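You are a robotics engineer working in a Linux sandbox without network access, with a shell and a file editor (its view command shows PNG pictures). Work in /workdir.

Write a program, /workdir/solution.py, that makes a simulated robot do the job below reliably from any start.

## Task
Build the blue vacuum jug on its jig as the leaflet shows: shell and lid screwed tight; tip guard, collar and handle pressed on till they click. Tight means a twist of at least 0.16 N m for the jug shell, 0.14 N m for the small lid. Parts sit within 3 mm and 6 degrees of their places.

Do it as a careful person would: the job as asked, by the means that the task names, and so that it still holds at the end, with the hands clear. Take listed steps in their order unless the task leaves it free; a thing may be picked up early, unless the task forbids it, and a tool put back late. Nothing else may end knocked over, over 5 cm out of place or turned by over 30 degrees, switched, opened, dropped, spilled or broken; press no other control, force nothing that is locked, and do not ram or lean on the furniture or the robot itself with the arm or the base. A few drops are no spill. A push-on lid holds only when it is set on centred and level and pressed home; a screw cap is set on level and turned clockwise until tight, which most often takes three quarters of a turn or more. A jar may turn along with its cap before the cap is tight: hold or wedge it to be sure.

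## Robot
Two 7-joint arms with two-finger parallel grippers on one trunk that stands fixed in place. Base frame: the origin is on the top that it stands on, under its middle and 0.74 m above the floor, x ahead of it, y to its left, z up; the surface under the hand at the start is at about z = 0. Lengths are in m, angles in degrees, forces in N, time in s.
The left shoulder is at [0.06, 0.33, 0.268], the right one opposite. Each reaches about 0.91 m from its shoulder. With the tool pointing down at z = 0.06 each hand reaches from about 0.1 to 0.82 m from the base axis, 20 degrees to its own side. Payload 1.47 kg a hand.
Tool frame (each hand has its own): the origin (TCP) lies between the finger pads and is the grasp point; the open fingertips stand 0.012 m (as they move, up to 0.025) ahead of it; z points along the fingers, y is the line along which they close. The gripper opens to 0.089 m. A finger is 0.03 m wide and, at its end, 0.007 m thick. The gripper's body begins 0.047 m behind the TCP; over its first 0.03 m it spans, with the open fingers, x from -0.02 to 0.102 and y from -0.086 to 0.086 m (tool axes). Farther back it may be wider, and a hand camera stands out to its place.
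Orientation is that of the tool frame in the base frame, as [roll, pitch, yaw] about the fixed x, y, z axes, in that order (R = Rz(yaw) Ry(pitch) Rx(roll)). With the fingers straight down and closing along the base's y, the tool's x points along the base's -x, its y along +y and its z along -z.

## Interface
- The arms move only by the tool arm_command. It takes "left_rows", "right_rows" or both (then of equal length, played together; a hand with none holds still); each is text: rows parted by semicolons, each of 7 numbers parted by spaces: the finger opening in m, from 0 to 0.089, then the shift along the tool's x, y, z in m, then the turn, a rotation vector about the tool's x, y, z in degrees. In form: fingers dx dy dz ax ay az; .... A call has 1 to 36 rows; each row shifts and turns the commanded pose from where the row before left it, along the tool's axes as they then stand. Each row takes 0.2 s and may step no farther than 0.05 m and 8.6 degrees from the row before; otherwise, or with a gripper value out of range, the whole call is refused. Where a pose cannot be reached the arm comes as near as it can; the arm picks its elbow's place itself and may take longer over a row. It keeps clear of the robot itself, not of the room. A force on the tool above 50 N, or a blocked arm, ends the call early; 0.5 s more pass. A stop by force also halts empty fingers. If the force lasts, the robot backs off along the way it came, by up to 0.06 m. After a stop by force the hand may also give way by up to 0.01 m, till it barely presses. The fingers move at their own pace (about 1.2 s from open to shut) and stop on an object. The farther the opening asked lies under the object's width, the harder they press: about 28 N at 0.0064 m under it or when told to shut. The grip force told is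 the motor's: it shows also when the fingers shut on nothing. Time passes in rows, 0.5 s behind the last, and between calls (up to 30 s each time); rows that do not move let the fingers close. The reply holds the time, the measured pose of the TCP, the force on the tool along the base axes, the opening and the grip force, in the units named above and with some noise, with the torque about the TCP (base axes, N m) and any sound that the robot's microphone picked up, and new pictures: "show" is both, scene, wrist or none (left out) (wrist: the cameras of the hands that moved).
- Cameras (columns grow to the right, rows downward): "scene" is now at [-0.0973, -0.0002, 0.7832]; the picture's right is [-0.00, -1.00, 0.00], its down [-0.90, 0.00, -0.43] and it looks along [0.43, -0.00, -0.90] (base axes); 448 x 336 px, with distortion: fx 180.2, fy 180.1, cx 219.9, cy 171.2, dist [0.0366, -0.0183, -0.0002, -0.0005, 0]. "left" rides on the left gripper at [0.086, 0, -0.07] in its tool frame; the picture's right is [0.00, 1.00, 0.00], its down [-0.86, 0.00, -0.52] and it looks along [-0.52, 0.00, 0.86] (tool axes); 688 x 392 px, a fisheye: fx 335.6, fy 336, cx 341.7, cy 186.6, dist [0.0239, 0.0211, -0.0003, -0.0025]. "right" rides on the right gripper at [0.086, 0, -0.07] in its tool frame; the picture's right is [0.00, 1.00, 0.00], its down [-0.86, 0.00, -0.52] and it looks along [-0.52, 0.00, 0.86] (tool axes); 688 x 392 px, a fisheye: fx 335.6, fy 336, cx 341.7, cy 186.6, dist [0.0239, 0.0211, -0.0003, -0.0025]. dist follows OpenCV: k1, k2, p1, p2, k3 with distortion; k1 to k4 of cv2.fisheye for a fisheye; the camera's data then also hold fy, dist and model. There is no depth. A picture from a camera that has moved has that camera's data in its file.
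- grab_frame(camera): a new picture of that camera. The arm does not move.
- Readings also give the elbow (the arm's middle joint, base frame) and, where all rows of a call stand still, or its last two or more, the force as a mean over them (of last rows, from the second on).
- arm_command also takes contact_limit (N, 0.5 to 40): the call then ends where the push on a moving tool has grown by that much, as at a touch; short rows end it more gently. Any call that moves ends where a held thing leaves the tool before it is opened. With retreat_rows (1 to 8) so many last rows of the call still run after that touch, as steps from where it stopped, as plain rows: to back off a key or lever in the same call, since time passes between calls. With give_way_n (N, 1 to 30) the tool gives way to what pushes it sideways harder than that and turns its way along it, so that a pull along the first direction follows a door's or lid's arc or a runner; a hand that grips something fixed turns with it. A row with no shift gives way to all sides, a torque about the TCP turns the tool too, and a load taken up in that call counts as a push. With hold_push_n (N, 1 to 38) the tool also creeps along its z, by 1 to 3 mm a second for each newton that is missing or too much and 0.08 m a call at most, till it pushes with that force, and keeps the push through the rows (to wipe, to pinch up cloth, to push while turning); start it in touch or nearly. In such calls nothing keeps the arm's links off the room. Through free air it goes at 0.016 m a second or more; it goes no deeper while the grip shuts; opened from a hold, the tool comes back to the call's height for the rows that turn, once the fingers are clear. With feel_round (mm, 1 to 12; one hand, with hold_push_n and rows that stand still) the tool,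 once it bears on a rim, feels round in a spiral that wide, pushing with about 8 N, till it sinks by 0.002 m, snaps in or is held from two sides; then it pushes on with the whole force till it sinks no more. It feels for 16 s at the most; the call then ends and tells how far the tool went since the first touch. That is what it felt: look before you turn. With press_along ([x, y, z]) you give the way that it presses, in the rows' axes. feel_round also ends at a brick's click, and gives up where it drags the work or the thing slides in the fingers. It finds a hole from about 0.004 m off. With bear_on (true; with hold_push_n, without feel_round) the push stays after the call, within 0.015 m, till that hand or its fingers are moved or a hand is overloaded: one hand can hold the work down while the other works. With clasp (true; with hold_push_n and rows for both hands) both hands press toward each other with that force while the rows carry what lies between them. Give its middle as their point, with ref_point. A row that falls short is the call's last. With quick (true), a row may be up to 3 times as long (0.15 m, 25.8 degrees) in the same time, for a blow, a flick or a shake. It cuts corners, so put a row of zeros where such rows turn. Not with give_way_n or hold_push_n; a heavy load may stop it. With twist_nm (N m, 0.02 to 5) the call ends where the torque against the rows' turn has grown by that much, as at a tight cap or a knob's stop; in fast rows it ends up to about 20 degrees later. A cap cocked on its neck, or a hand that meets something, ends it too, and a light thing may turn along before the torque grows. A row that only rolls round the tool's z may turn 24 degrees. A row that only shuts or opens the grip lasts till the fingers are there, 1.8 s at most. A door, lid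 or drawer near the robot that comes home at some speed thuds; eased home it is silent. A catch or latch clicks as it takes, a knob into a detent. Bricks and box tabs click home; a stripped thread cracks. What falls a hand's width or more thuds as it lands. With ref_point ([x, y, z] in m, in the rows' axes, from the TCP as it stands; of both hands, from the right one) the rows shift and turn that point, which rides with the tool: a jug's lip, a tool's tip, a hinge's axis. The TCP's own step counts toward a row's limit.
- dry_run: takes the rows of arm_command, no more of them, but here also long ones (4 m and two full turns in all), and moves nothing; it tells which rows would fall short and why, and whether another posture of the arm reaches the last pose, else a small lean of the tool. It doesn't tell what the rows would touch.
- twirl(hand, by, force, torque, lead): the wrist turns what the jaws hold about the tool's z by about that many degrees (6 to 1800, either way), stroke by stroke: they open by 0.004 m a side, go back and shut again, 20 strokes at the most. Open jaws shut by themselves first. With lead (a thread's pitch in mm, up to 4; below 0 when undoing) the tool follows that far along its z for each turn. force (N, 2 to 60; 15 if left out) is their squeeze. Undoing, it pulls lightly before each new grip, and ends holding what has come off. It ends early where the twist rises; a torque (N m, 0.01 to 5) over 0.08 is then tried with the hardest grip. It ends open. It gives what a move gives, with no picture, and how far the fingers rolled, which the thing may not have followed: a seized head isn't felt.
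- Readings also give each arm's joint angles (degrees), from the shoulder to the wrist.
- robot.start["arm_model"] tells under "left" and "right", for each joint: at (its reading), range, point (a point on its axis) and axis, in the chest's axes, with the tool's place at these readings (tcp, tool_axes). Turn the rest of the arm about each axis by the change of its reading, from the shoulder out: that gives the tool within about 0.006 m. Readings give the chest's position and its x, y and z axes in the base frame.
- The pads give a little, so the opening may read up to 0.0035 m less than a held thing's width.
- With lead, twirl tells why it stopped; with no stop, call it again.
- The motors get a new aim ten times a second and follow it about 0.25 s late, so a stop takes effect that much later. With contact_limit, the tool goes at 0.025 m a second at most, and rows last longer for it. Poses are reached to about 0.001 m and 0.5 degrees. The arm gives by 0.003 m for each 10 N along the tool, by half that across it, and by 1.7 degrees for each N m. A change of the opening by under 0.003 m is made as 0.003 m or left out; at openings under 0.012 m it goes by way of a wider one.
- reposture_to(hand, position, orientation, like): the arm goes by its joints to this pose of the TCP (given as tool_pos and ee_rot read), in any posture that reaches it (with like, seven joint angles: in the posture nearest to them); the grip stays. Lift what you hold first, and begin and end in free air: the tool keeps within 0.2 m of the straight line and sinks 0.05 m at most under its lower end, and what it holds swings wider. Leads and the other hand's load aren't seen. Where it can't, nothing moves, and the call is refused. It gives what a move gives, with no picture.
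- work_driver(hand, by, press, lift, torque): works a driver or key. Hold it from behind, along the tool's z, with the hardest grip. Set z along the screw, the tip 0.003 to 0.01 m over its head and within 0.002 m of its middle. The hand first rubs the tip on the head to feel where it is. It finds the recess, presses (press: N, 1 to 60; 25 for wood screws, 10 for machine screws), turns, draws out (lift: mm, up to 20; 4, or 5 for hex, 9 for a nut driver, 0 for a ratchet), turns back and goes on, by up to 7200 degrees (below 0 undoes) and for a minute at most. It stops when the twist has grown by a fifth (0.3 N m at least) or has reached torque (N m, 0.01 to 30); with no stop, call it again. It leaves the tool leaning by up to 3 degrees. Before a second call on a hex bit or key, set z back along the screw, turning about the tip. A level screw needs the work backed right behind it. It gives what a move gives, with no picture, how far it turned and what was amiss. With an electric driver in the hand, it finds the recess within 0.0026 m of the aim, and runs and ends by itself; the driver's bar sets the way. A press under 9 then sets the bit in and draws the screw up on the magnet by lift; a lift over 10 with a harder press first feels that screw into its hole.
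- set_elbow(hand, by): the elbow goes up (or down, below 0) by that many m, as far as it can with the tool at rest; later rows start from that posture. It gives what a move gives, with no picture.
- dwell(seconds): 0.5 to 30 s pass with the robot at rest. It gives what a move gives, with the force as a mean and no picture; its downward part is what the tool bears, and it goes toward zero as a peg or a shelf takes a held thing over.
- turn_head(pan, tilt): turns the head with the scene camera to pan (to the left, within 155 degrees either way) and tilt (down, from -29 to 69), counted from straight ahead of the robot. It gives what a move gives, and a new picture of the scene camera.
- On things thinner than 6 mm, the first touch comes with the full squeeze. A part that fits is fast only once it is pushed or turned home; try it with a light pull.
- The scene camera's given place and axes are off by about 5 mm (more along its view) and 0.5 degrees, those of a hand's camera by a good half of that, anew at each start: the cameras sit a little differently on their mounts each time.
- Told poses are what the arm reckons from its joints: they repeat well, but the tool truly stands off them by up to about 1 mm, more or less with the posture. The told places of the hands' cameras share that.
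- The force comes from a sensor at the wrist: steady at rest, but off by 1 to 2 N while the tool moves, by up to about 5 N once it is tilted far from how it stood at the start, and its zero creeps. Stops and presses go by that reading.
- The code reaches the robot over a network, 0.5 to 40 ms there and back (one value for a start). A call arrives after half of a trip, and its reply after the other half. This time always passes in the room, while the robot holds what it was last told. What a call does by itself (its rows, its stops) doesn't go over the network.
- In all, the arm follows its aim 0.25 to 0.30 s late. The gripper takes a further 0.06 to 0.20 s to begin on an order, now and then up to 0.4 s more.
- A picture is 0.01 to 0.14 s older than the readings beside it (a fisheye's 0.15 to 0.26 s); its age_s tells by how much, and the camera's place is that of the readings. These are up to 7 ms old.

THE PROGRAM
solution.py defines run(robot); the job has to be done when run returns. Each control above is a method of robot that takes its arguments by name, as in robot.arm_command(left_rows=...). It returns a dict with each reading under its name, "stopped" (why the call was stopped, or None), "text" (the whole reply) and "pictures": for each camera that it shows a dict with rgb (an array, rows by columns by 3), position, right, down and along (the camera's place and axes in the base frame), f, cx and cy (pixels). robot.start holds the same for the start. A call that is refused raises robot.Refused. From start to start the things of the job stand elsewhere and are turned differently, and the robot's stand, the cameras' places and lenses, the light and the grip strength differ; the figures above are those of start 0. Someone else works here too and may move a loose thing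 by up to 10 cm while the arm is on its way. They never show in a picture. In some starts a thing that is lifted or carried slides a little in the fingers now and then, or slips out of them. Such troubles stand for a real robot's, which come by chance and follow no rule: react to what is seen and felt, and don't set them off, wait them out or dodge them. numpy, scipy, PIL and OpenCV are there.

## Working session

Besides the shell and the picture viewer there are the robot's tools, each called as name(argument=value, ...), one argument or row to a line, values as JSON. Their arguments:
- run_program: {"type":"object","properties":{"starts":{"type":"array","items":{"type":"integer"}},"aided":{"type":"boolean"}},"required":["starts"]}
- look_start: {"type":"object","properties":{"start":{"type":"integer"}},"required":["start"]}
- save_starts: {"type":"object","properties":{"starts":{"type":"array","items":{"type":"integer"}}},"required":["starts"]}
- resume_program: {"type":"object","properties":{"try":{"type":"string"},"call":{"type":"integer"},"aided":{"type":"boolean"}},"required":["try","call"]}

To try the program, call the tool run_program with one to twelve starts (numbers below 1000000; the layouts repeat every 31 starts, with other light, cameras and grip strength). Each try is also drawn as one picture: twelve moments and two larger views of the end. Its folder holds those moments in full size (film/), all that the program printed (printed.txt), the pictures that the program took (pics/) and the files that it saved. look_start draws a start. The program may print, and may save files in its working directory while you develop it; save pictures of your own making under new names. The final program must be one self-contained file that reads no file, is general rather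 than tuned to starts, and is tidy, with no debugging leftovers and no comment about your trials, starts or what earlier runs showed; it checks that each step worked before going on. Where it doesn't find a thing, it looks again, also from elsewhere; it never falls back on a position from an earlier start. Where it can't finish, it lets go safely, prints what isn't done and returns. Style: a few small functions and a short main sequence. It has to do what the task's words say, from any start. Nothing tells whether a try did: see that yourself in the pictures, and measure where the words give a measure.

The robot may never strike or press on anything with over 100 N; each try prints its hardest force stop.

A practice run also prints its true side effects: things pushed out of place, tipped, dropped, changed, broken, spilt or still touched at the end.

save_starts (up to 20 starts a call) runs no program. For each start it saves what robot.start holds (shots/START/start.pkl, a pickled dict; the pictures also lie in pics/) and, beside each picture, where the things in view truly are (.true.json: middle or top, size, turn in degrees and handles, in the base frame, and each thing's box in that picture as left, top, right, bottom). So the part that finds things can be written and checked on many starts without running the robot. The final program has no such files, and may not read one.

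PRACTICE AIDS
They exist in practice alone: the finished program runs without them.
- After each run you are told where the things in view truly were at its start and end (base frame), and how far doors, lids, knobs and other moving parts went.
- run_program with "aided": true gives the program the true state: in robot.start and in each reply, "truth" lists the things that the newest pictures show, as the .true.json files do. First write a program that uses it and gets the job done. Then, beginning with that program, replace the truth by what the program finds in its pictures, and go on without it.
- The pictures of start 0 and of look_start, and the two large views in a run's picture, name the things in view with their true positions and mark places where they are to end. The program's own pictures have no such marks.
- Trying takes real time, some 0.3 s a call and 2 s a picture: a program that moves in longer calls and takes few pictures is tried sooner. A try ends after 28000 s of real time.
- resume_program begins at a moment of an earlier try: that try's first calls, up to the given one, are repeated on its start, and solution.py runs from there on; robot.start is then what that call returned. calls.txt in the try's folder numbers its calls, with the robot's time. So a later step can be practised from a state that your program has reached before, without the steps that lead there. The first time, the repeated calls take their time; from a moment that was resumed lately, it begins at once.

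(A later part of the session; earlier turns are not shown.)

```bash
cd /workdir; cat src/5_cell.py
```

```text
# ---------------------------------------------------------------- the work cell

SEARCH_ORDER = [JIG, LEAFLET, SHELL, GASKET, RING, STRAINER, LID, COLLAR, CAP, CUSHION, GUARD, STAND, LINER, CUP]
OVERVIEWS = [(0.30, 0.10), (0.30, -0.10), (0.30, 0.38), (0.30, -0.34), (0.47, 0.36), (0.17, 0.12), (0.47, -0.34),
             (0.36, 0.50), (0.17, -0.14), (0.42, 0.0), (0.55, 0.44), (0.55, -0.44), (0.20, 0.48), (0.20, -0.48)]
TILES, TILE = list(itertools.product((0.12, 0.36, 0.58), (-0.46, -0.15, 0.15, 0.46))), np.array([0.16, 0.16, 0.015])
HEAD_POLE = cylinder(Pose([-0.01, 0, 0]), 0.06, 0, 0.9)
HALF_BENCH = 0.63


class Cell:
    """The robot with its latest readings, and where the things on its bench are known to be. `in_work` is the part
    whose place would be in doubt after a trouble, and `engaged` the one that is caught in the jug but not yet home."""

    def __init__(self, robot):
        self.robot, self.readings = robot, dict(robot.start)
        self.arms = [Arm(self, "left"), Arm(self, "right")]
        self.where, self.last = {}, {}
        self.missing = set(SEARCH_ORDER)
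        self.built, self.in_work, self.engaged = [], None, None
        self.heard = ""
        centres, radii = self.arms[0].chain.balls(self.arms[0].joints[None], hand_balls(OPEN))
        self.wall = max(HALF_BENCH - 0.1, (centres[..., 1] + radii).max() + 0.01)

    def call(self, name, **arguments):
        reply = getattr(self.robot, name)(**arguments)
        self.readings.update(reply)
        self.heard += "".join(line for line in reply["text"].splitlines() if line.startswith("heard"))
        return reply

    def enter(self, thing, pose):
        """Note where a thing is. The handle and its stand tell each other's places."""
        self.where[thing] = pose
        self.missing.discard(thing)
        if thing is STAND:
            self.where[HANDLE] = pose @ ON_STAND
        elif thing is HANDLE and abs(pose.p[2]) < 0.003 and pose.tilt < 3:
            self.where[STAND] = STAND.settled(pose @ ON_STAND.inverse())

    def lose(self, thing):
        """The thing is no longer known to be where it was."""
        if thing in self.where:
            self.last[thing] = self.where.pop(thing)
        self.missing.add(thing)

    def other(self, arm):
        return self.arms[arm is self.arms[0]]

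    def solids(self, skip=(), where=None):
        """What an arm has to keep clear of. While things are missing, that is all the space they could fill."""
        solids = [thing.solid(pose) for thing, pose in (where or self.where).items() if thing not in skip]
        wall = self.where[JIG].p[1] + HALF_BENCH if JIG in self.where else self.wall
        solids += [HEAD_POLE, lambda points: wall - points[..., 1]]
        if self.missing:
            span = max(thing.span for thing in self.missing) + 0.01
            solids += [cylinder(self.where[part], 0.05, 0, part.shape.height + span) for part in self.built]
            solids.append(lambda points: points[..., 2] - span)
        return solids

    def blinds(self, but):
        return [thing.solid(pose) for thing, pose in self.where.items() if thing is not but]

    def park(self, arm):
        """Bring an arm to its rest, unless it holds something."""
        rests = [Pose([x, y * arm.outward, 0.36], tool_down(0)) for x, y in ((0.33, 0.36), (0.38, 0.30))]
        for _ in range(3):
            if arm.load or any(norm(arm.pose.p - rest.p) < 0.01 or arm.go([[rest]]) for rest in rests):
                return
            arm.withdraw()
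        raise Trouble(f"the {arm.side} arm finds no way to its rest")

    def overview(self, spot, views):
        """Add a picture from above that spot to the views, if a hand gets there."""
        arm = self.arms[bool(spot[1] < 0)]
        self.park(self.other(arm))
        for lean in (-31, -15, -45):
            tools = [tool_down(yaw, lean) for yaw in (0, 180)]
            if arm.go([[Pose([*spot, 0] - R @ CAMERA.apply(0.45 * UP), R)] for R in tools]):
                views.append(arm.look())
                for thing in self.where:
                    self.mark(thing, views[-1:])
                return

    def search(self, things, least):
        """Look from above one spot after another, `least` of them at least, till the things are found."""
        views = []
        for spot in OVERVIEWS:
            self.overview(spot, views)
            if len(views) >= least and self.identify(things, views):
                break
        for arm in self.arms:
            self.park(arm)
        if not self.missing.isdisjoint([JIG, LEAFLET]):
            raise Trouble("the jig or the leaflet is not found")

    def mark(self, thing, views):
        for view in views:
            if thing is LEAFLET:
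                view.blinds.append(thing.solid(self.where[thing]))
            elif thing is not CUP:
                view.claim(thing.shape, self.where[thing])

    def hints(self, thing):
        """Places worth a look for a thing that others may hide: the cup under the liner, the leaflet behind the jig."""
        if thing is CUP and LINER in self.where:
            return [Pose(self.where[LINER].p * [1, 1, 0])]
        if thing is LEAFLET and JIG in self.where:
            return [Pose(self.where[JIG].p + [0.19, aside, 0]) for aside in (-0.08, 0, 0.08)]
        return []

    def identify(self, things, views):
        """Enter those of the missing things that the views show; tells whether that was all of them."""
        for thing in [thing for thing in things if thing in self.missing]:
            hints = self.hints(thing)
            pose = find(thing, views, hints)
            if pose and min(norm((thing.middle(pose) - view.pose.p)[:2]) for view in views) > 0.2:
                self.overview(thing.middle(pose)[:2], views)
                pose = find(thing, views, hints)
            if pose:
                self.enter(thing, thing.settled(pose))
                self.mark(thing, views)
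        return self.missing.isdisjoint(things)

    def mask(self, view):
        """Leave the arms' columns and the known things on the bench out of a picture."""
        for arm in self.arms:
            view.claim(COLUMN, Pose(arm.shoulder * [1, 1, 0]))
        for thing, pose in self.where.items():
            if thing not in (JIG, *self.built):
                (view.claim if thing in (LEAFLET, SHELL, LINER, HANDLE) else view.discount)(thing.shape, pose)
        return view

    def look_around(self, point, distance):
        """Pictures of a place from up to four sides; from lower down if one hand looks at what the other holds."""
        views, arms = [], sorted((arm for arm in self.arms if not arm.load), key=lambda arm: norm(arm.shoulder - point))
        leans = (0, -15) if len(arms) == 2 else (35, 15, 0)
        for yaw in heading(point - arms[0].shoulder) + np.array([-135, -45, 45, 135]):
            tools = [tool_down(yaw + aside, lean) for lean in leans for aside in (0, -20, 20)]
            for arm, away in itertools.product(arms, distance + np.array([0, 0.05, 0.1, 0.18])):
                self.park(self.other(arm))
                if arm.go([[Pose(point - R @ CAMERA.apply([0, -0.1 * away, away]), R)] for R in tools]):
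                    if arm.opening < OPEN:
                        arm.fingers(OPEN)
                    views.append(arm.look(self.blinds(None)))
                    views[-1].claim(hand_shape(arm.width), arm.pose)
                    break
        return views

    def scan(self, thing, middle, half, hints):
        """The rating and the pose of what looks most like the thing, with its lowest point in a box."""
        views = [self.mask(view) for view in self.look_around(middle + thing.span / 4 * UP, 0.2 + half[0] / 3)]
        if len(views) < 2:
            return 0, None
        poses = [view.locate(thing, hint, 0.003) for hint in hints for view in views]
        poses += hunt(thing, views, np.maximum(middle - half, [-1, -1, 0]), middle + half)
        poses = [fit_all(thing.shape, pose, views) for pose in poses]
        solids = [*self.blinds(None), lambda points: points[..., 2]]
        return max(((rating(thing, pose, views, solids), pose) for pose in poses), key=lambda rated: rated[0])

    def recover(self, thing, places=()):
        """Hunt for a thing that may lie any way up: in the places given as (middle, half size, poses worth a try),
        then near where it last was, then all over the bench. What looks like it gets a closer look."""
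        jig = self.where[JIG]
        last = thing.middle(self.last.get(thing, jig))[:2]
        spots = [last, *sorted(np.array(TILES) + [0, jig.p[1]], key=lambda spot: norm(spot - last))]
        best, found = 0.6 * thing.likely, None
        for middle, half, hints in [*places, *((np.append(spot, TILE[2]), TILE, []) for spot in spots)]:
            score, pose = self.scan(thing, middle, half, hints)
            if score > 0.6 * thing.likely:
                lowest = thing.middle(pose) - thing.shape.depth(pose.R) * UP
                closer = self.scan(thing, lowest, np.array([0.015, 0.015, 0.006]), [pose])
                score, pose = closer if closer[0] > 0.75 * score else (0.75 * score, pose)
            if score > best:
                best, found = score, pose
            if best > thing.likely:
                break
        for arm in self.arms:
            self.park(arm)
        if not found:
            raise Trouble(f"the {thing.name} is not found")
        self.enter(thing, thing.settled(found))

    def study_jig(self, arm, stations):
        """Pictures of the jig from the stations, each given as a heading and a height of the tool."""
        self.park(self.other(arm))
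        jig, views = self.where[JIG], []
        for yaw, height in stations:
            yaw += heading(jig.p - arm.shoulder)
            for up in (0, 0.03, 0.08):
                if arm.go([[Pose(jig.p + (height + up) * UP, tool_down(yaw + d))] for d in (0, -20, 20)]):
                    views.append(arm.look(self.blinds(JIG)))
                    break
        return views

    def get_ready(self):
        """Find all things, and find out how each hand's camera sits on its mount."""
        for arm in self.arms:
            arm.rise(0.38 - arm.pose.p[2])
        self.search([JIG, LEAFLET], least=2)
        views = {arm: self.study_jig(arm, [(-45, 0.2), (135, 0.2)]) for arm in self.arms}
        for arm in self.arms:
            arm.mount, self.where[JIG] = calibrate(views[arm], self.where[JIG])
        self.lose(LEAFLET)
        self.search(SEARCH_ORDER, least=4)
        for thing in [thing for thing in SEARCH_ORDER if thing in self.missing]:
            self.recover(thing)
        for arm in self.arms:
            views[arm] += self.study_jig(arm, [(90, 0.075), (-90, 0.075)])
            arm.mount, self.where[JIG] = calibrate(views[arm], self.where[JIG])
```

```bash
cd /workdir; cat src/6_steps.py
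```

```text
# ---------------------------------------------------------------- the leaflet's steps

TIGHT = 0.32
PAD_SPOTS = [(0, 0.008), (0, 0.005), (0.008, 0.006), (-0.008, 0.006), (0.011, 0.004), (-0.011, 0.004)]


@dataclass(eq=False)
class Hold:
    """A way to grip a part, in its own frame: the fingertips go down to `tips`, where it is `width` wide."""
    tips: float
    width: float
    squeeze: float = 0.007
    along: float = 0.0
    aside: float = 0.0
    yaws: tuple = range(0, 360, 10)
    leans: tuple = (0, 20, -20, 35, -35, -50)

    @property
    def opening(self):
        return min(OPEN, self.width + 0.013)

    def tool(self, yaw, lean, aside=0.0):
        """The tool's pose on the part. A leaning pad holds it near its lowest corner."""
        R = tool_down(yaw, lean)
        corner = 0.015 * np.sign(lean) * R[:, 0]
        beyond = (corner + 0.012 * R[:, 2]) * [1, 1, 0] * (0.6 if abs(lean) < 40 else 1)
        place = [self.along, 0, self.tips] + aside * R[:, 1] + beyond
        return Pose(place - corner - finger_reach(self.width) * R[:, 2], R)

    def loads(self, part, leans):
        hand = hand_balls(self.width)[PADS:]
        tools = [self.tool(*way) for way in itertools.product(self.yaws, leans, {self.aside, -self.aside})]
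        return [Load(part, self, tool.inverse(), (180 - tool.tilt) / 30) for tool in tools
                if gap(hand, tool, [part.shape.distance]) > 0]

    def headroom(self, tool):
        """How far the hand stays above the bench while its fingers shut."""
        tips = tool.p[2] + tool.R[2] @ [0, 0, finger_reach(self.width)]
        corner = tips - abs(tool.R[2, :2]) @ [0.015, self.opening / 2 + 0.007]
        return min(corner, gap(hand_balls(self.opening)[PADS:], tool, [lambda points: points[:, 2]]) - 0.003)

    def landing(self, part, tool):
        """The most upright pose in which the part can be let go on the bench, with the tool at that pose on it.
        The more it would still lean, the higher that may be. Just short of its side it could fall either way."""
        axis = np.cross(UP, tool.R[:, 2])
        for tilt in (*range(0, 65, 5), *range(90, 180, 5)):
            R = Rotation.from_rotvec(tilt * axis / (norm(axis) + 1e-9), degrees=True).as_matrix()
            rest = Pose(max(0, part.shape.depth(R) - R[2] @ part.shape.middle) * UP, R)
            if (rest @ tool).tilt > 107 and self.headroom(rest @ tool) > -(3 + tilt / 5) * MM:
                return rest.shifted(max(0, -self.headroom(rest @ tool)) * UP)
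        return rest

    def pinches(self, part, pose, solids):
        """Grips from all sides for a part that has tumbled to that pose, if need be with a corner of the pads."""
        hand, shut = hand_balls(self.opening), hand_balls(self.width) - [0, 0, 0, 2.5 * MM]
        for yaw, lean in itertools.product(self.yaws, range(-175, 180, 10)):
            R = tool_down(yaw, lean)
            point = [self.along, 0, min(self.tips + 0.004, part.shape.height - MM)] + self.aside * R[:, 1]
            for edge, depth in PAD_SPOTS if (pose.R @ R)[2, 2] < -0.45 and abs((pose.R @ R)[2, 1]) < 0.4 else ():
                tool = Pose(point + R @ [edge, 0, depth - finger_reach(self.width)], R)
                if (self.headroom(pose @ tool) > 0 and gap(hand, pose @ tool, solids) > 0.002
                        and gap(shut, tool, [part.shape.distance]) > 0):
                    rest = self.landing(part, tool)
                    awkward = (360 - (pose @ tool).tilt - (rest @ tool).tilt) / 30 + abs(edge) / 0.005
                    fall = part.middle(rest)[2] - part.shape.depth(rest.R)
                    yield Load(part, self, tool.inverse(), rest.tilt / 4 + fall / 0.004 + awkward, rest)


def lower(arm, pose, depth):
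    """Lower the load gently, to `depth` under that pose at most; returns how far above the pose it came to bear."""
    height = math.inf
    while 0.003 < arm.load_pose.p[2] - pose.p[2] < height - 0.001 or height == math.inf:
        height = arm.load_pose.p[2] - pose.p[2]
        arm.rise(-height - depth, step=0.003, contact_limit=4)
    arm.check_grip()
    return arm.load_pose.p[2] - pose.p[2]


def rub_in(arm, pose, depth):
    """Lower a load that has too little play to drop in by itself. Where it bears, it is led round in small circles
    under a light push, for as long as that makes it sink."""
    height, before = lower(arm, pose, depth), math.inf
    while 0.003 < height < before - MM:
        arm.follow([arm.aimed.shifted(aside) for aside in [*np.tile(circle(MM, 0, 6), (2, 1)), 0]], hold_push_n=2.5)
        arm.ease()
        height, before = lower(arm, pose, depth), height
    return height


def lower_in(arm, pose, depth, entered=0.0045):
    """Lower the load to that pose; where it bears higher than `entered` above it, lift it and try a little aside."""
    above, heights = arm.aimed, []
    attempt, spacing = (rub_in, 2 * MM) if arm.load.part in (HANDLE, STRAINER) else (lower, MM)
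    for aside in sorted(square(2 * spacing, spacing), key=norm)[:21]:
        if heights:
            arm.rise(above.p[2] - arm.aimed.p[2])
            arm.move(above.shifted(aside))
        heights.append(attempt(arm, pose, depth))
        if heights[-1] < max(entered, max(heights) - 0.005):
            return heights[-1]
    raise Trouble(f"it stays {min(heights) / MM:.0f} mm too high")


def set_on(arm, step, seat):
    lower_in(arm, step.first_touch(seat), step.touch - step.home + MM)


def feed_in(arm, step, seat):
    """The strainer's foot would hook under the gasket and lift the jug, so once it is through it is not drawn back."""
    arm.cell.engaged = step.part
    lower_in(arm, step.first_touch(seat), step.touch - step.home + MM, entered=step.caught - step.touch)


def stir_on(arm, step, seat):
    """A ring swings between the pads where it catches, so it is led down over the rim in small circles."""
    lower(arm, step.first_touch(seat), 0)
    centre, rounds = arm.aimed, np.tile(circle(1.5 * MM, 0, 6), (6, 1))[:35]
    arm.follow([centre.shifted(aside - 0.2 * MM * k * UP) for k, aside in enumerate([*rounds, np.zeros(3)])])
    lower(arm, seat, MM)


def drop_onto_hexagon(arm, step, seat):
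    """Turn the cap under a light push till its socket takes the jig's hexagon."""
    for _ in range(2):
        if arm.load_pose.p[2] > step.home + 2.5 * MM:
            arm.twist(seat.p, 66, rate=3, hold_push_n=5, twist_nm=0.12)
            arm.ease()
    if arm.load_pose.p[2] > step.home + 2.5 * MM:
        raise Trouble("it does not drop onto the hexagon")


def clicks(arm, sink):
    """Push harder and harder till there is a click, or till the hand has sunk that far without one."""
    try:
        arm.press(43, lambda sunk: "snap" in arm.cell.heard or sunk > sink)
    except Trouble:
        if "snap" not in arm.cell.heard:  # the jolt of a click may trip the force stop
            raise
    return "snap" in arm.cell.heard


def touch_top(arm, step, seat):
    """Let go of the part and set the fingertips on its top."""
    opening, along = step.pushed_by
    top = Pose(seat.apply([along, 0, step.part.shape.height + finger_reach(opening)]), tool_down(arm.pose.yaw))
    arm.release()
    arm.rise(top.p[2] + 0.016 - arm.pose.p[2], step=0.006)
    arm.fingers(opening)
    arm.settle(top.shifted(0.014 * UP))
    arm.rise(-0.015, step=0.004, contact_limit=4)
    return top


def press_top(arm, step, seat):
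    touch_top(arm, step, seat)
    if not clicks(arm, 0.005):
        raise Trouble("it does not click")


def press(arm, step, seat):
    """Push the part home in the grip. Where it slides in the fingers instead, push on its top."""
    if not clicks(arm, 0.003):
        press_top(arm, step, seat)


def tamp(arm, step, seat):
    """A soft ring slides in the light grip where it drags, so it is pushed down from above."""
    touch_top(arm, step, seat)
    arm.press(10, lambda sunk: sunk > 0.012)


def screw(arm, step, seat):
    """Turn it clockwise by half turns till it is tight."""
    arm.cell.engaged = step.part
    for _ in range(7):
        slack = arm.reading("moment")[2]
        stiff = arm.twist(seat.p, np.clip(110 - arm.wound, 12, 180), hold_push_n=5, twist_nm=0.1)
        while stiff and abs(arm.reading("moment")[2] - slack) < TIGHT and arm.wound < 150:
            arm.twist(seat.p, 2, hold_push_n=5)
        if abs(arm.reading("moment")[2] - slack) >= TIGHT:
            if arm.load_pose.p[2] > step.home + 2 * MM:
                raise Trouble("it is stiff before it is down")
            arm.ease()
            return
        arm.ease()
        regrip(arm, step, seat)
    raise Trouble("it does not get tight")


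def regrip(arm, step, seat):
    """Let go, turn the hand back by half a turn above the part, and grip it again."""
    pose = Pose([*seat.p[:2], arm.load_pose.p[2]], turn("z", arm.load_pose.yaw))
    load = Load(step.part, step.hold, step.hold.tool(arm.pose.yaw + 180 - pose.yaw, 0).inverse())
    arm.release()
    arm.rise(0.024)
    arm.twist(arm.aimed.p, -180, rate=15)
    arm.settle(pose @ load.pose.inverse())
    arm.grasp(load, pose)


@dataclass(eq=False)
class Step:
    """How a part goes on. Its underside is clear of the jug above `clear`, first bears on it at `touch` and ends at
    `home`; from `caught` down it may not be lifted off again. It is lined up with `base`, held with one of the `leans`
    and brought home by the `actions`. `spares` are further holds, good only for moving it about the bench. `pushed_by`
    is the opening of the fingers that push on its top, and where along it they do."""
    part: Thing
    hold: Hold
    clear: float
    touch: float
    home: float
    actions: tuple = (set_on,)
    base: Thing = JIG
    leans: tuple = (0,)
    beside: float = 0.0
    headings: tuple = range(0, 360, 30)
    spares: tuple = ()
    pushed_by: tuple = (0.0, 0.0)
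    caught: float = 0.0

    def seats(self, jig):
        return [jig @ Pose([0, self.beside, self.home], turn("z", yaw)) for yaw in self.headings]

    def first_touch(self, seat):
        return seat.shifted((self.touch - self.home) * UP)

    @property
    def fastens(self):
        return self.actions[-1] in (press, press_top, screw)

    def sits(self, pose, seat, play):
        """Whether the pose is the seat's, with that much play to the sides."""
        off = self.part.middle(pose) - self.part.middle(seat)
        turned = self.part in (COLLAR, HANDLE) and abs(wrap(pose.yaw - seat.yaw)) > 6
        return norm(off[:2]) < play and abs(off[2]) < 0.003 and pose.tilt < 6 and not turned


COARSE = range(0, 360, 20)
BESIDE_LUGS = (-40, -20, 0, 20, 40, 140, 160, 180, 200, 220)
NECK_LEANS = (0, 20, -20, 45, -45, 70, -70, 90, -90)
STEPS = [
    Step(CAP, Hold(0.0125, 0.0796), 0.018, 0.017, 0.012, (set_on, drop_onto_hexagon), spares=[Hold(0, 0.036)]),
    Step(GUARD, Hold(0.004, 0.0148), 0.032, 0.023, 0.0225, (set_on, press)),
    Step(CUSHION, Hold(0.003, 0.0348, squeeze=0.0018), 0.034, 0.0345, 0.022, (stir_on, tamp), pushed_by=(0.019, 0)),
    Step(LINER, Hold(0.122, 0.038, yaws=COARSE, leans=NECK_LEANS), 0.034, 0.026, 0.026, leans=NECK_LEANS,
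         spares=[Hold(0.040, 0.0696, leans=(90, -90, 75, -75))]),
    Step(GASKET, Hold(0.005, 0.008, squeeze=0.005, aside=0.0175, leans=(20, -20, 35, -35)), 0.162, 0.154, 0.1535,
         leans=(20, -20), base=LINER, spares=[Hold(-0.004, 0.0034, squeeze=0.0034, aside=0.0205)]),
    Step(SHELL, Hold(0.124, 0.0508, yaws=COARSE, leans=NECK_LEANS), 0.165, 0.029, 0.024, (set_on, screw),
         spares=[Hold(0.082, 0.083, leans=(90, -90))], caught=0.029),
    Step(RING, Hold(0, 0.0608), 0.165, 0.163, 0.144, (stir_on,)),
    Step(COLLAR, Hold(0.018, 0.058, yaws=BESIDE_LUGS), 0.165, 0.150, 0.149, (set_on, press), headings=[-90],
         pushed_by=(0.046, 0)),
    Step(HANDLE, Hold(0.1055, 0.0149, along=0.010, yaws=(0, 180), leans=(0,)), 0.081, 0.068, 0.068, (set_on, press_top),
         beside=0.0572, headings=[-90], pushed_by=(0, 0.009),
         spares=[Hold(0.060, 0.008, squeeze=0.008, along=-0.023, yaws=(90, 270)),
                 Hold(0.060, 0.0149, along=-0.023, yaws=(0, 180))]),
    Step(STRAINER, Hold(0.037, 0.041), 0.185, 0.1465, 0.129, (feed_in,), spares=[Hold(0.010, 0.0267)], caught=0.1615),
    Step(LID, Hold(0.017, 0.059, yaws=BESIDE_LUGS), 0.185, 0.1763, 0.1723, (set_on, screw), headings=[-90],
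         spares=[Hold(0.003, 0.042)], caught=0.1763),
]
STEP_OF = {step.part: step for step in STEPS}


# ---------------------------------------------------------------- planning

def taking(tool):
    return [tool.backed(0.06), tool, lifted(tool, 0.06)]


def seating(cell, step, load):
    """Ways to bring the load onto the jug: from above, to the first touch, and on through a first turn."""
    ways, turns = [], (25, 50, 75) if step.part in (CAP, SHELL, LID) else ()
    for seat in step.seats(cell.where[JIG]):
        down = step.first_touch(seat) @ load.pose.inverse()
        above = down.shifted((step.clear + 0.04 - step.touch) * UP)
        ways.append([above, down, *(down.spun(-angle, seat.p) for angle in turns)])
    return ways


def putting(spots, load):
    return [taking(spot @ load.rest @ load.pose.inverse())[::-1] for spot in spots]


def plans(cell, loads, onward, skip=(), where=None, count=5):
    """(arm, load, posture) for the best ways to take a part such that one of the ways `onward(load)` is open."""
    grips = [(load, (where or cell.where)[load.part] @ load.pose.inverse()) for load in loads]
    grips = [(load, taking(tool)) for load, tool in grips if tool.tilt > 115 and load.hold.headroom(tool) > -MM]
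    if not grips:
        return []
    loads, ways = zip(*grips)
    part, opening = loads[0].part, loads[0].hold.opening
    near = cell.solids([part, STAND] if loads[0].hold is STEP_OF[HANDLE].hold else [part], where)
    picks = [(cost + loads[i].cost, arm, i, q) for arm in cell.arms for cost, i, q in arm.options(ways, near, opening)]
    found, tried = [], set()
    for cost, arm, i, q in sorted(picks, key=lambda pick: pick[0]):
        if (arm, i) in tried or len(found) == count or len(tried) == 40:
            continue
        tried.add((arm, i))
        rest = arm.options(onward(loads[i]), cell.solids([part, *skip], where), opening, loads[i])
        if rest and arm.route(q, cell.solids((), where)):
            found.append((cost + rest[0][0], arm, loads[i], q))
    return [plan[1:] for plan in sorted(found, key=lambda plan: plan[0])]


def seat_plans(cell, step, count=5, lying_at=None):
    """Plans to take the part straight to the jug, for when all steps before it are done."""
    before = {earlier.part: earlier.seats(cell.where[JIG])[0] for earlier in STEPS[:STEPS.index(step)]}
    where = {**cell.where, **before, step.part: lying_at or cell.where[step.part]}
    return plans(cell, step.hold.loads(step.part, step.leans), lambda load: seating(cell, step, load), [JIG, *before],
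                 where, count)


def free_places(cell, part):
    """Places on the bench, first those where the hand has the most room."""
    jig = cell.where[JIG]
    places = bench_grid([(0.16, 0.5), (max(-0.5, jig.p[1] - 0.5), 0.55)], 0, 0.02).reshape(-1, 3)
    solids = cell.solids([part]) + [cylinder(jig, 0.09, 0, 0.2)]
    solids += [cylinder(Pose(arm.shoulder), 0.11, -0.3, 0) for arm in cell.arms]
    room = np.min([solid(places) for solid in solids], 0)
    scores = np.minimum(room, 0.14) - 0.08 * norm(places - jig.p)
    scores[room < part.shape.radius + 0.02] = -1
    while scores.max() > -1:
        place = places[scores.argmax()]
        scores[norm(places - place) < 0.10] = -1
        yield place


def turned_round(part, spots):
    return [spot.spun(yaw, part.middle(spot)) for spot in spots for yaw in range(0, 360, 30)]


def standings(cell, step):
    """Poses in which to stand a part up: in its holder if it needs one, else where it can be put on from."""
    if step.part in HOLDERS:
        stand, inside = HOLDERS[step.part]
        return turned_round(step.part, [cell.where[stand] @ inside])[:1 if step.part is HANDLE else None]
    spots = (Pose(place) for place in free_places(cell, step.part) if seat_plans(cell, step, 1, Pose(place)))
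    return turned_round(step.part, itertools.islice(spots, 5))


def lyings(cell, part, R):
    """Poses in which to lay a part down, tilted by `R`."""
    above = part.shape.depth(R) * UP - R @ part.shape.middle
    return turned_round(part, [Pose(place + above, R) for place in itertools.islice(free_places(cell, part), 5)])


def holder(part, spots):
    """The thing that a part is set into at those spots, if any."""
    return HOLDERS[part][:1] if part in HOLDERS and spots[0].tilt < 45 else ()


def rightings(cell, step, pose):
    """Lists of grips by which a part at that pose may be stood up or brought nearer to that, the better ones first."""
    yield step.hold.loads(step.part, step.hold.leans)
    most = 1 if step.part is HANDLE else max(pose.tilt - 20, 30)
    for hold in () if step.part.tumbled else (step.hold, *step.spares):
        yield [load for load in hold.pinches(step.part, pose, cell.solids([step.part])) if load.rest.tilt < most]


def shiftings(cell, step, pose):
    """Lists of grips by which a part that lies at that pose may be moved, to lie much as it does."""
    for hold in (step.hold, *step.spares):
        if step.part.tumbled:
            yield hold.loads(step.part, hold.leans)
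        else:
            yield [replace(load, rest=Pose(), cost=(180 - (pose @ load.pose.inverse()).tilt) / 30)
                   for load in hold.pinches(step.part, pose, cell.solids([step.part]))]


def move_plans(cell, step, pose, grips, spots):
    """Plans to move a part from that pose to one of the spots, by the first list of `grips` that allows of any."""
    for loads in grips(cell, step, pose) if spots else ():
        found = plans(cell, loads, lambda load: putting(spots, load), holder(step.part, spots),
                      {**cell.where, step.part: pose})
        if found:
            return found
    return []


def restage_plans(cell, step):
    """Plans to stand a part up in a better place or else to lay it where that can be done, and the poses to aim for."""
    pose, stands = cell.where[step.part], standings(cell, step)
    found = move_plans(cell, step, pose, rightings, stands)
    if found or pose.tilt < 45:
        return found, stands
    spots = lyings(cell, step.part, (step.part.tumbled[0][0] if step.part.tumbled else pose).R)
    if not step.part.tumbled:
        spots = list(itertools.islice((s for s in spots[::2] if move_plans(cell, step, s, rightings, stands)), 3))
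    return move_plans(cell, step, pose, shiftings, spots), spots


def draggings(cell, part):
    """Ways for shut fingers to draw a part along by its top, first those that leave the most room around it."""
    pose, solids = cell.where[part], cell.solids([part])
    points = pose.apply(np.vstack(part.shape.hulls))
    highest = points[points[:, 2] > points[:, 2].max() - MM]
    top = highest[norm(highest - highest.mean(0)).argmin()] + finger_reach(0) * UP

    def room(offsets):
        return np.min([solid(part.middle(pose) + offsets) for solid in solids], 0)

    least, around = min(0.8 * room(np.zeros((1, 3)))[0], part.shape.radius), circle(part.shape.radius + 0.015, 0, 24)
    shifts = [shift for shift in circle(0.025, 0, 12) if room(np.linspace(0, shift, 9)).min() > least]
    shifts.sort(key=lambda shift: -np.sqrt(np.maximum(room(around + shift), 0)).sum())
    return [[Pose(top + by, tool_down(heading(shift) + yaw)) for by in (0.045 * UP, 0, shift)]
            for shift in shifts[:3] for yaw in (0, 180, 90, -90)]
```

```bash
cd /workdir; cat src/7_work.py
```

```text
# ---------------------------------------------------------------- handling

def close_look(cell, arm, part, reach, spins=None):
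    """Bring the part's pose up to date from a picture; tells whether the picture, if it covers the place, shows it."""
    view = arm.look(cell.blinds(part))
    if math.isnan(view.agreement(part.shape, cell.where[part])):
        return True
    pose = view.locate(part, cell.where[part], reach, spins)
    if part is LINER and pose.tilt < 45:
        pose = view.fit(part.shape, pose, np.array([MM, MM, 2 * MM, 1, 1, 0]))
    else:
        pose = Pose([*pose.p[:2], cell.where[part].p[2]], pose.R)
    seen = view.agreement(part.shape, pose) > 0.8 * part.least(pose)
    if seen:
        cell.enter(part, pose)
    return seen


def approach(cell, choices):
    """Go to a part by the first of the plans that works; returns the arm and the grip."""
    for arm, load, q in choices:
        if arm.allowed(q[None])[0]:
            arm.fingers(load.hold.opening)
            if arm.travel(q, cell.solids()) and arm.can_follow(taking(cell.where[load.part] @ load.pose.inverse())):
                return arm, load
            cell.park(arm)
    raise Trouble("there is no way to it")


def close_in(cell, arm, load):
    """Bring the fingers round the part, look at it once more and grip it."""
    part, grip = load.part, load.pose.inverse()
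    tool = cell.where[part] @ grip
    if arm.room_at(taking(tool), cell.solids([part, STAND])).min() < -0.003:
        cell.in_work = None
        raise Trouble("this grip would bring the arm too near to something")
    arm.move(tool.backed(0.055))
    if arm.move(tool.backed(0.003), step=0.01, contact_limit=8):
        raise Trouble("the fingers met something beside it")
    arm.settle(tool)
    close_look(cell, arm, part, 0.003, [0])
    arm.settle(cell.where[part] @ grip)
    arm.grasp(load, cell.where[part])


def take(cell, choices):
    """Go to a part, look at it from near by, grip it and lift it; returns the arm."""
    arm, load = approach(cell, choices)
    part, posture, cell.in_work = load.part, arm.joints, load.part
    planned = cell.where[part] @ load.pose.inverse()
    seen = close_look(cell, arm, part, 0.010, NEARLY if part is HANDLE else None)
    change = planned.inverse() @ cell.where[part] @ load.pose.inverse()
    if not seen or norm(change.p) > 0.012 or change.angle > 12:
        raise Trouble("it is not where it was")
    try:
        close_in(cell, arm, load)
    except Trouble:
        arm.shun(posture)
        raise
    del cell.where[part]
    arm.load.sighting = Sighting(arm.look(cell.blinds(part)), part.shape, arm.load_pose)
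    if part is not cell.engaged:
        lift(cell, arm)
    return arm


def lift(cell, arm):
    """Lift the load off what it is on: a hand's breadth off the bench, or clear of the jug."""
    step, place = STEP_OF[arm.load.part], arm.load_pose.p
    on_jug = norm((place - step.seats(cell.where[JIG])[0].p)[:2]) < 0.04
    arm.move(lifted(arm.aimed, 0.016), step=0.004)
    arm.move(lifted(arm.aimed, max(0.044, (step.clear + 0.02 - place[2]) * on_jug)), step=0.011)
    arm.check_grip()


def swings(arm):
    """The frame between the pads, and the poses that the load would have after a swing there."""
    pads = arm.pose.backed(0.006 - finger_reach(arm.width))
    return pads, [pads @ Pose(R=turn("y", angle)) @ pads.inverse() @ arm.load_pose for angle in range(-24, 25)]


def refit_load(arm, view):
    """See how far the part has slid, swung or rolled between the pads since it was taken; tells whether it is seen."""
    part, edges, tool = arm.load.part, arm.load.sighting, arm.pose
    pads, swung = swings(arm)
    swung = [pose for pose in swung if view.outline(edges, pose)[2] > 0.6] or [arm.load_pose]
    drops = np.array([drop * MM / 2 * down for drop in range(-4, 25) for down in (tool.R[:, 2], -UP)])
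    play = np.array([0.3 * MM, 0.3 * MM, MM, 0.1, 0.1, 0.1])
    poses = [arm.load_pose, view.fit(edges, arm.load_pose, play, pads),
             view.fit(edges, slide(edges, swung, drops, [view]), play + [0, 0, 0, 0, 1, 0], pads)]
    shares = np.nan_to_num([view.agreement(edges, pose, 0.1) for pose in poses])
    pose = poses[np.argmax(shares > max(shares) - (0.04 if part.tumbled else 0.12))]
    if part in (COLLAR, LID):
        pose = edges.turned(view, pose)
    if max(shares) > 0.35:
        arm.load.pose = tool.inverse() @ pose
    return max(shares) > 0.35


def watch_handle(cell, arm):
    """Held by its side, the handle shows too little of itself to the hand's own camera. So the other hand's finds out
    how it hangs above its stand."""
    stand, views = cell.where[STAND], cell.look_around(arm.load_pose.apply(0.03 * UP), 0.21)
    cell.park(cell.other(arm))
    if len(views) < 2:
        return
    for view in views:
        view.blinds.append(hand_shape(arm.width).at(arm.pose))
    shifts = MM * np.array(list(itertools.product(range(-10, 11), range(-3, 4), range(-10, 11)))) @ arm.pose.R.T
    pose = fit_all(HANDLE.shape, slide(HANDLE.shape, swings(arm)[1][::2], shifts, views), views)
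    seen = fit_all(STAND.shape, slide(STAND.shape, [stand], square(0.008, 0.7 * MM), views), views)
    if min(agreed(HANDLE, pose, views), agreed(STAND, seen, views)) > 0.4:
        top = STAND.shape.height * UP
        arm.load.pose = arm.pose.inverse() @ pose.shifted(stand.apply(top) - seen.apply(top))


def aim(arm, pose):
    """The tool's pose that brings the part in the hand to that pose."""
    return pose @ arm.load.pose.inverse()


def let_go(arm):
    if arm.load:
        arm.release()
    arm.withdraw()


def carry(arm, choices):
    """Bring the load above a spot of the first of the choices that has one in reach; returns that spot."""
    for spots in filter(None, choices):
        way = arm.go(putting(spots, arm.load), holder(arm.load.part, spots))
        if way:
            return way[1] @ arm.load.pose
    raise Trouble("there is no way to a free place")


def put_down(cell, arm, choices):
    """Set the load down on the bench. If it is not seen to stand as it should, its place stays in doubt."""
    part, toppled = arm.load.part, arm.load.rest.p[2] > 0
    for _ in range(2):
        spot = carry(arm, choices)
        pegged = part is HANDLE and spot.tilt < 45
        if pegged:
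            watch_handle(cell, arm)
        seen = pegged or refit_load(arm, arm.look())
        true = seen and (spot.inverse() @ arm.load_pose).angle < 8
        if true or not seen:
            break
    arm.settle(aim(arm, Pose(spot.p + 0.04 * UP, (spot if true else arm.load_pose).R)), arm.load.pose.p)
    arm.rise(-0.025, step=0.01, contact_limit=6)
    height = (lower_in if pegged and true else lower)(arm, spot, 0.003 if true else 0.02)
    let_go(arm)
    cell.where[part] = spot
    if true and height < 0.005 and not toppled:
        cell.in_work = None


def restage(cell, step):
    """Move a part to a better place on the bench; tells whether there was a way to."""
    choices, spots = restage_plans(cell, step)
    if choices:
        print(f"moving the {step.part.name} to a free place")
        put_down(cell, take(cell, choices), [spots])
    return bool(choices)


def drag(cell, part):
    """Set the shut fingertips on a part that no grip gets at, and draw it a little way into the open."""
    ways = draggings(cell, part)
    for arm in sorted(cell.arms, key=lambda arm: norm(arm.shoulder - cell.where[part].p)):
        arm.fingers(0)
        way = next(filter(None, (arm.go([way], [part]) for way in ways)), None)
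        if way:
            print(f"drawing the {part.name} into the open")
            cell.in_work = part
            if arm.rise(-0.055, step=0.005, contact_limit=3):
                arm.move(arm.aimed.shifted(way[2].p - way[1].p), step=0.003, hold_push_n=3)
            arm.withdraw()
            return True
    return False


def line_up(cell, arm, step, seat):
    """The seat, corrected by where a picture shows the step's base."""
    view = arm.look()
    if not refit_load(arm, view) or (Pose(R=seat.R.T) @ arm.load_pose).angle > 13:
        raise Trouble("it does not sit in the fingers as it did")
    view.blinds += [step.part.solid(arm.load_pose), *cell.blinds(step.base)]
    known = cell.where[step.base]
    seen = view.fit(step.base.shape, view.locate(step.base, known, 0.003, [0]), np.array([MM, MM, 0, 0, 0, 0]))
    share = view.agreement(step.base.shape, seen, 0.15)
    if share < 0.25 and step.base in cell.built:
        cell.built.remove(step.base)
        raise Trouble(f"the {step.base.name} is not seen in its place")
    seen = seen if share > 0.8 * step.base.plain else known
    R = cell.where[COLLAR].R if step.part is HANDLE else seat.R
    return Pose([*(seen.apply(step.base.shape.height * UP) - step.beside * R[:, 0])[:2], seat.p[2]], R)


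def bring_over(cell, arm, step):
    """Bring the load close above its seat, lined up with it; returns the seat."""
    way = arm.go(seating(cell, step, arm.load), [JIG, *cell.built])
    if not way:
        raise Trouble("there is no way to the jig")
    seat = (way[1] @ arm.load.pose).shifted((step.home - step.touch) * UP)
    arm.check_grip()
    for height in [step.clear + 0.015] + [step.touch + 0.012] * (step.part is SHELL):
        if arm.move(aim(arm, seat.shifted((height - step.home) * UP)), step=0.01, contact_limit=6):
            raise Trouble("it meets something on its way down")
        seat = line_up(cell, arm, step, seat)
        arm.settle(aim(arm, seat.shifted((height - step.home - 0.008) * UP)), arm.load.pose.p)
    return seat


def inspect(cell, arm, step, seat):
    """Whether a picture shows the part where it should sit."""
    part, view = step.part, arm.look(cell.blinds(step.part))
    spins = part.headings if part is LID else NEARLY if len(part.headings) > 1 else [0]
    pose = fit_all(part.shape, view.locate(part, seat, 0.003, spins), [view])
    seen = agreed(part, pose, [view]) > 0.8 * part.plain
    if seen and part is LINER:  # it may lean a little on the cushion, which the gasket has to allow for
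        cell.where[part] = Pose([*pose.p[:2], seat.p[2]], pose.R)
    if seen and part is COLLAR:  # the handle has to follow its socket
        cell.where[part] = Pose(seat.p, turn("z", pose.yaw))
    return seen and step.sits(pose, seat, 0.004)


def put_on(cell, arm, step):
    """Bring the load home. A click or a tight thread shows that it is there; else a picture has to."""
    part = step.part
    seat = Pose([*arm.load_pose.p[:2], step.home]) if part is cell.engaged else bring_over(cell, arm, step)
    cell.heard = ""
    for action in step.actions:
        action(arm, step, seat)
    if step.fastens:
        cell.built.append(part)
    cell.where[part] = seat
    let_go(arm)
    if inspect(cell, arm, step, seat):
        cell.built += [part] * (not step.fastens)
    elif step.fastens:
        print(f"the {part.name} is fast, though the picture does not show it quite in its place")
    else:
        raise Trouble("it is not seen in its place")


def empty_hand(cell, arm):
    """Set down what the hand has taken up, unless that is fast on the jug, and draw the hand back from things."""
    if arm.holds() and arm.load.sighting and arm.load.part not in (cell.engaged, *cell.built):
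        part, step = arm.load.part, STEP_OF[arm.load.part]
        if arm.load_pose.p[2] < step.clear + 0.02:
            lift(cell, arm)
        rests = [*(rest for rest, _ in part.tumbled), arm.load_pose]
        put_down(cell, arm, [standings(cell, step), *(lyings(cell, part, rest.R) for rest in rests)])
    if arm.load or arm.room(arm.joints[None], cell.solids())[0] < 0.02:
        let_go(arm)


def clear_hands(cell):
    """Bring both hands to their rests, empty. A part that was still in work is no longer known to be anywhere."""
    for arm in cell.arms:
        empty_hand(cell, arm)
    if cell.in_work not in (None, *cell.built):
        cell.lose(cell.in_work)
    cell.in_work = None
    for arm in sorted(cell.arms, key=lambda arm: arm.pose.p[2]):
        cell.park(arm)


def find_again(cell, step):
    """Hunt for a part, first on the jug if it was lost there. It may have fallen into its place or be caught in it."""
    part, seat = step.part, step.seats(cell.where[JIG])[0]
    half = np.array([0.04, 0.04, (step.clear + 0.02 - step.home) / 2])
    middle = seat.p + (half[2] + part.shape.middle[2] - part.shape.depth(seat.R)) * UP
    near = cell.last[part].p[2] > 0.01 and norm((cell.last[part].p - seat.p)[:2]) < 0.08
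    cell.recover(part, [(middle, half, [seat])] * bool(near))
    pose = cell.where[part]
    if not step.fastens and step.sits(pose, seat, 0.006):
        cell.built.append(part)
    elif step.caught and step.sits(pose, Pose([*seat.p[:2], np.clip(pose.p[2], step.home, step.caught)]), 0.003):
        cell.engaged = part
    elif cell.engaged is part:
        cell.engaged = None


def make_room(cell, step):
    """Move a later part that would be out of reach at its turn; tells whether there was one."""
    return any(not seat_plans(cell, later, 1) and restage(cell, later) for later in STEPS[STEPS.index(step) + 1:])


def work_on(cell, step):
    """Put the part on, or else move it to where that can be done from."""
    choices = seat_plans(cell, step)
    if choices:
        put_on(cell, take(cell, choices), step)
    elif step.part is cell.engaged or not (restage(cell, step) or drag(cell, step.part)):
        raise Trouble("no arm can reach it")


def install(cell, step):
    """Work on a step till it is done. After a trouble the hands are cleared and what is in doubt is looked for."""
    troubles = []
    for attempt in range(20):
        try:
            clear_hands(cell)
            for each in [each for each in STEPS if each.part in cell.missing]:
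                find_again(cell, each)
            if step.part in cell.built:
                return
            due = next(each for each in STEPS if each.part not in cell.built)
            if attempt > 8 or not make_room(cell, due):
                work_on(cell, due)
        except Trouble as trouble:
            troubles.append(f"{(cell.in_work or step.part).name}: {trouble}")
            print(troubles[-1])
            if troubles.count(troubles[-1]) == 5:
                break
    raise Trouble(f"the {step.part.name} does not go on")


def stand_down(cell):
    """Leave both hands empty and clear of the work. What can go nowhere else is set down where it is."""
    for _ in range(3):
        try:
            return clear_hands(cell)
        except Trouble as trouble:
            print(f"the hands are not clear: {trouble}")
        for arm in cell.arms:
            if arm.load:
                with contextlib.suppress(Trouble):
                    arm.rise(-arm.load_pose.p[2], contact_limit=4)
                    let_go(arm)


def run(robot):
    cell = Cell(robot)
    try:
        cell.get_ready()
        for step in STEPS:
            install(cell, step)
    except Trouble as trouble:
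        print(f"giving up: {trouble}")
    stand_down(cell)
    left = [step.part.name for step in STEPS if step.part not in cell.built]
    print("not done: " + ", ".join(left) if left else "the jug is built")
```

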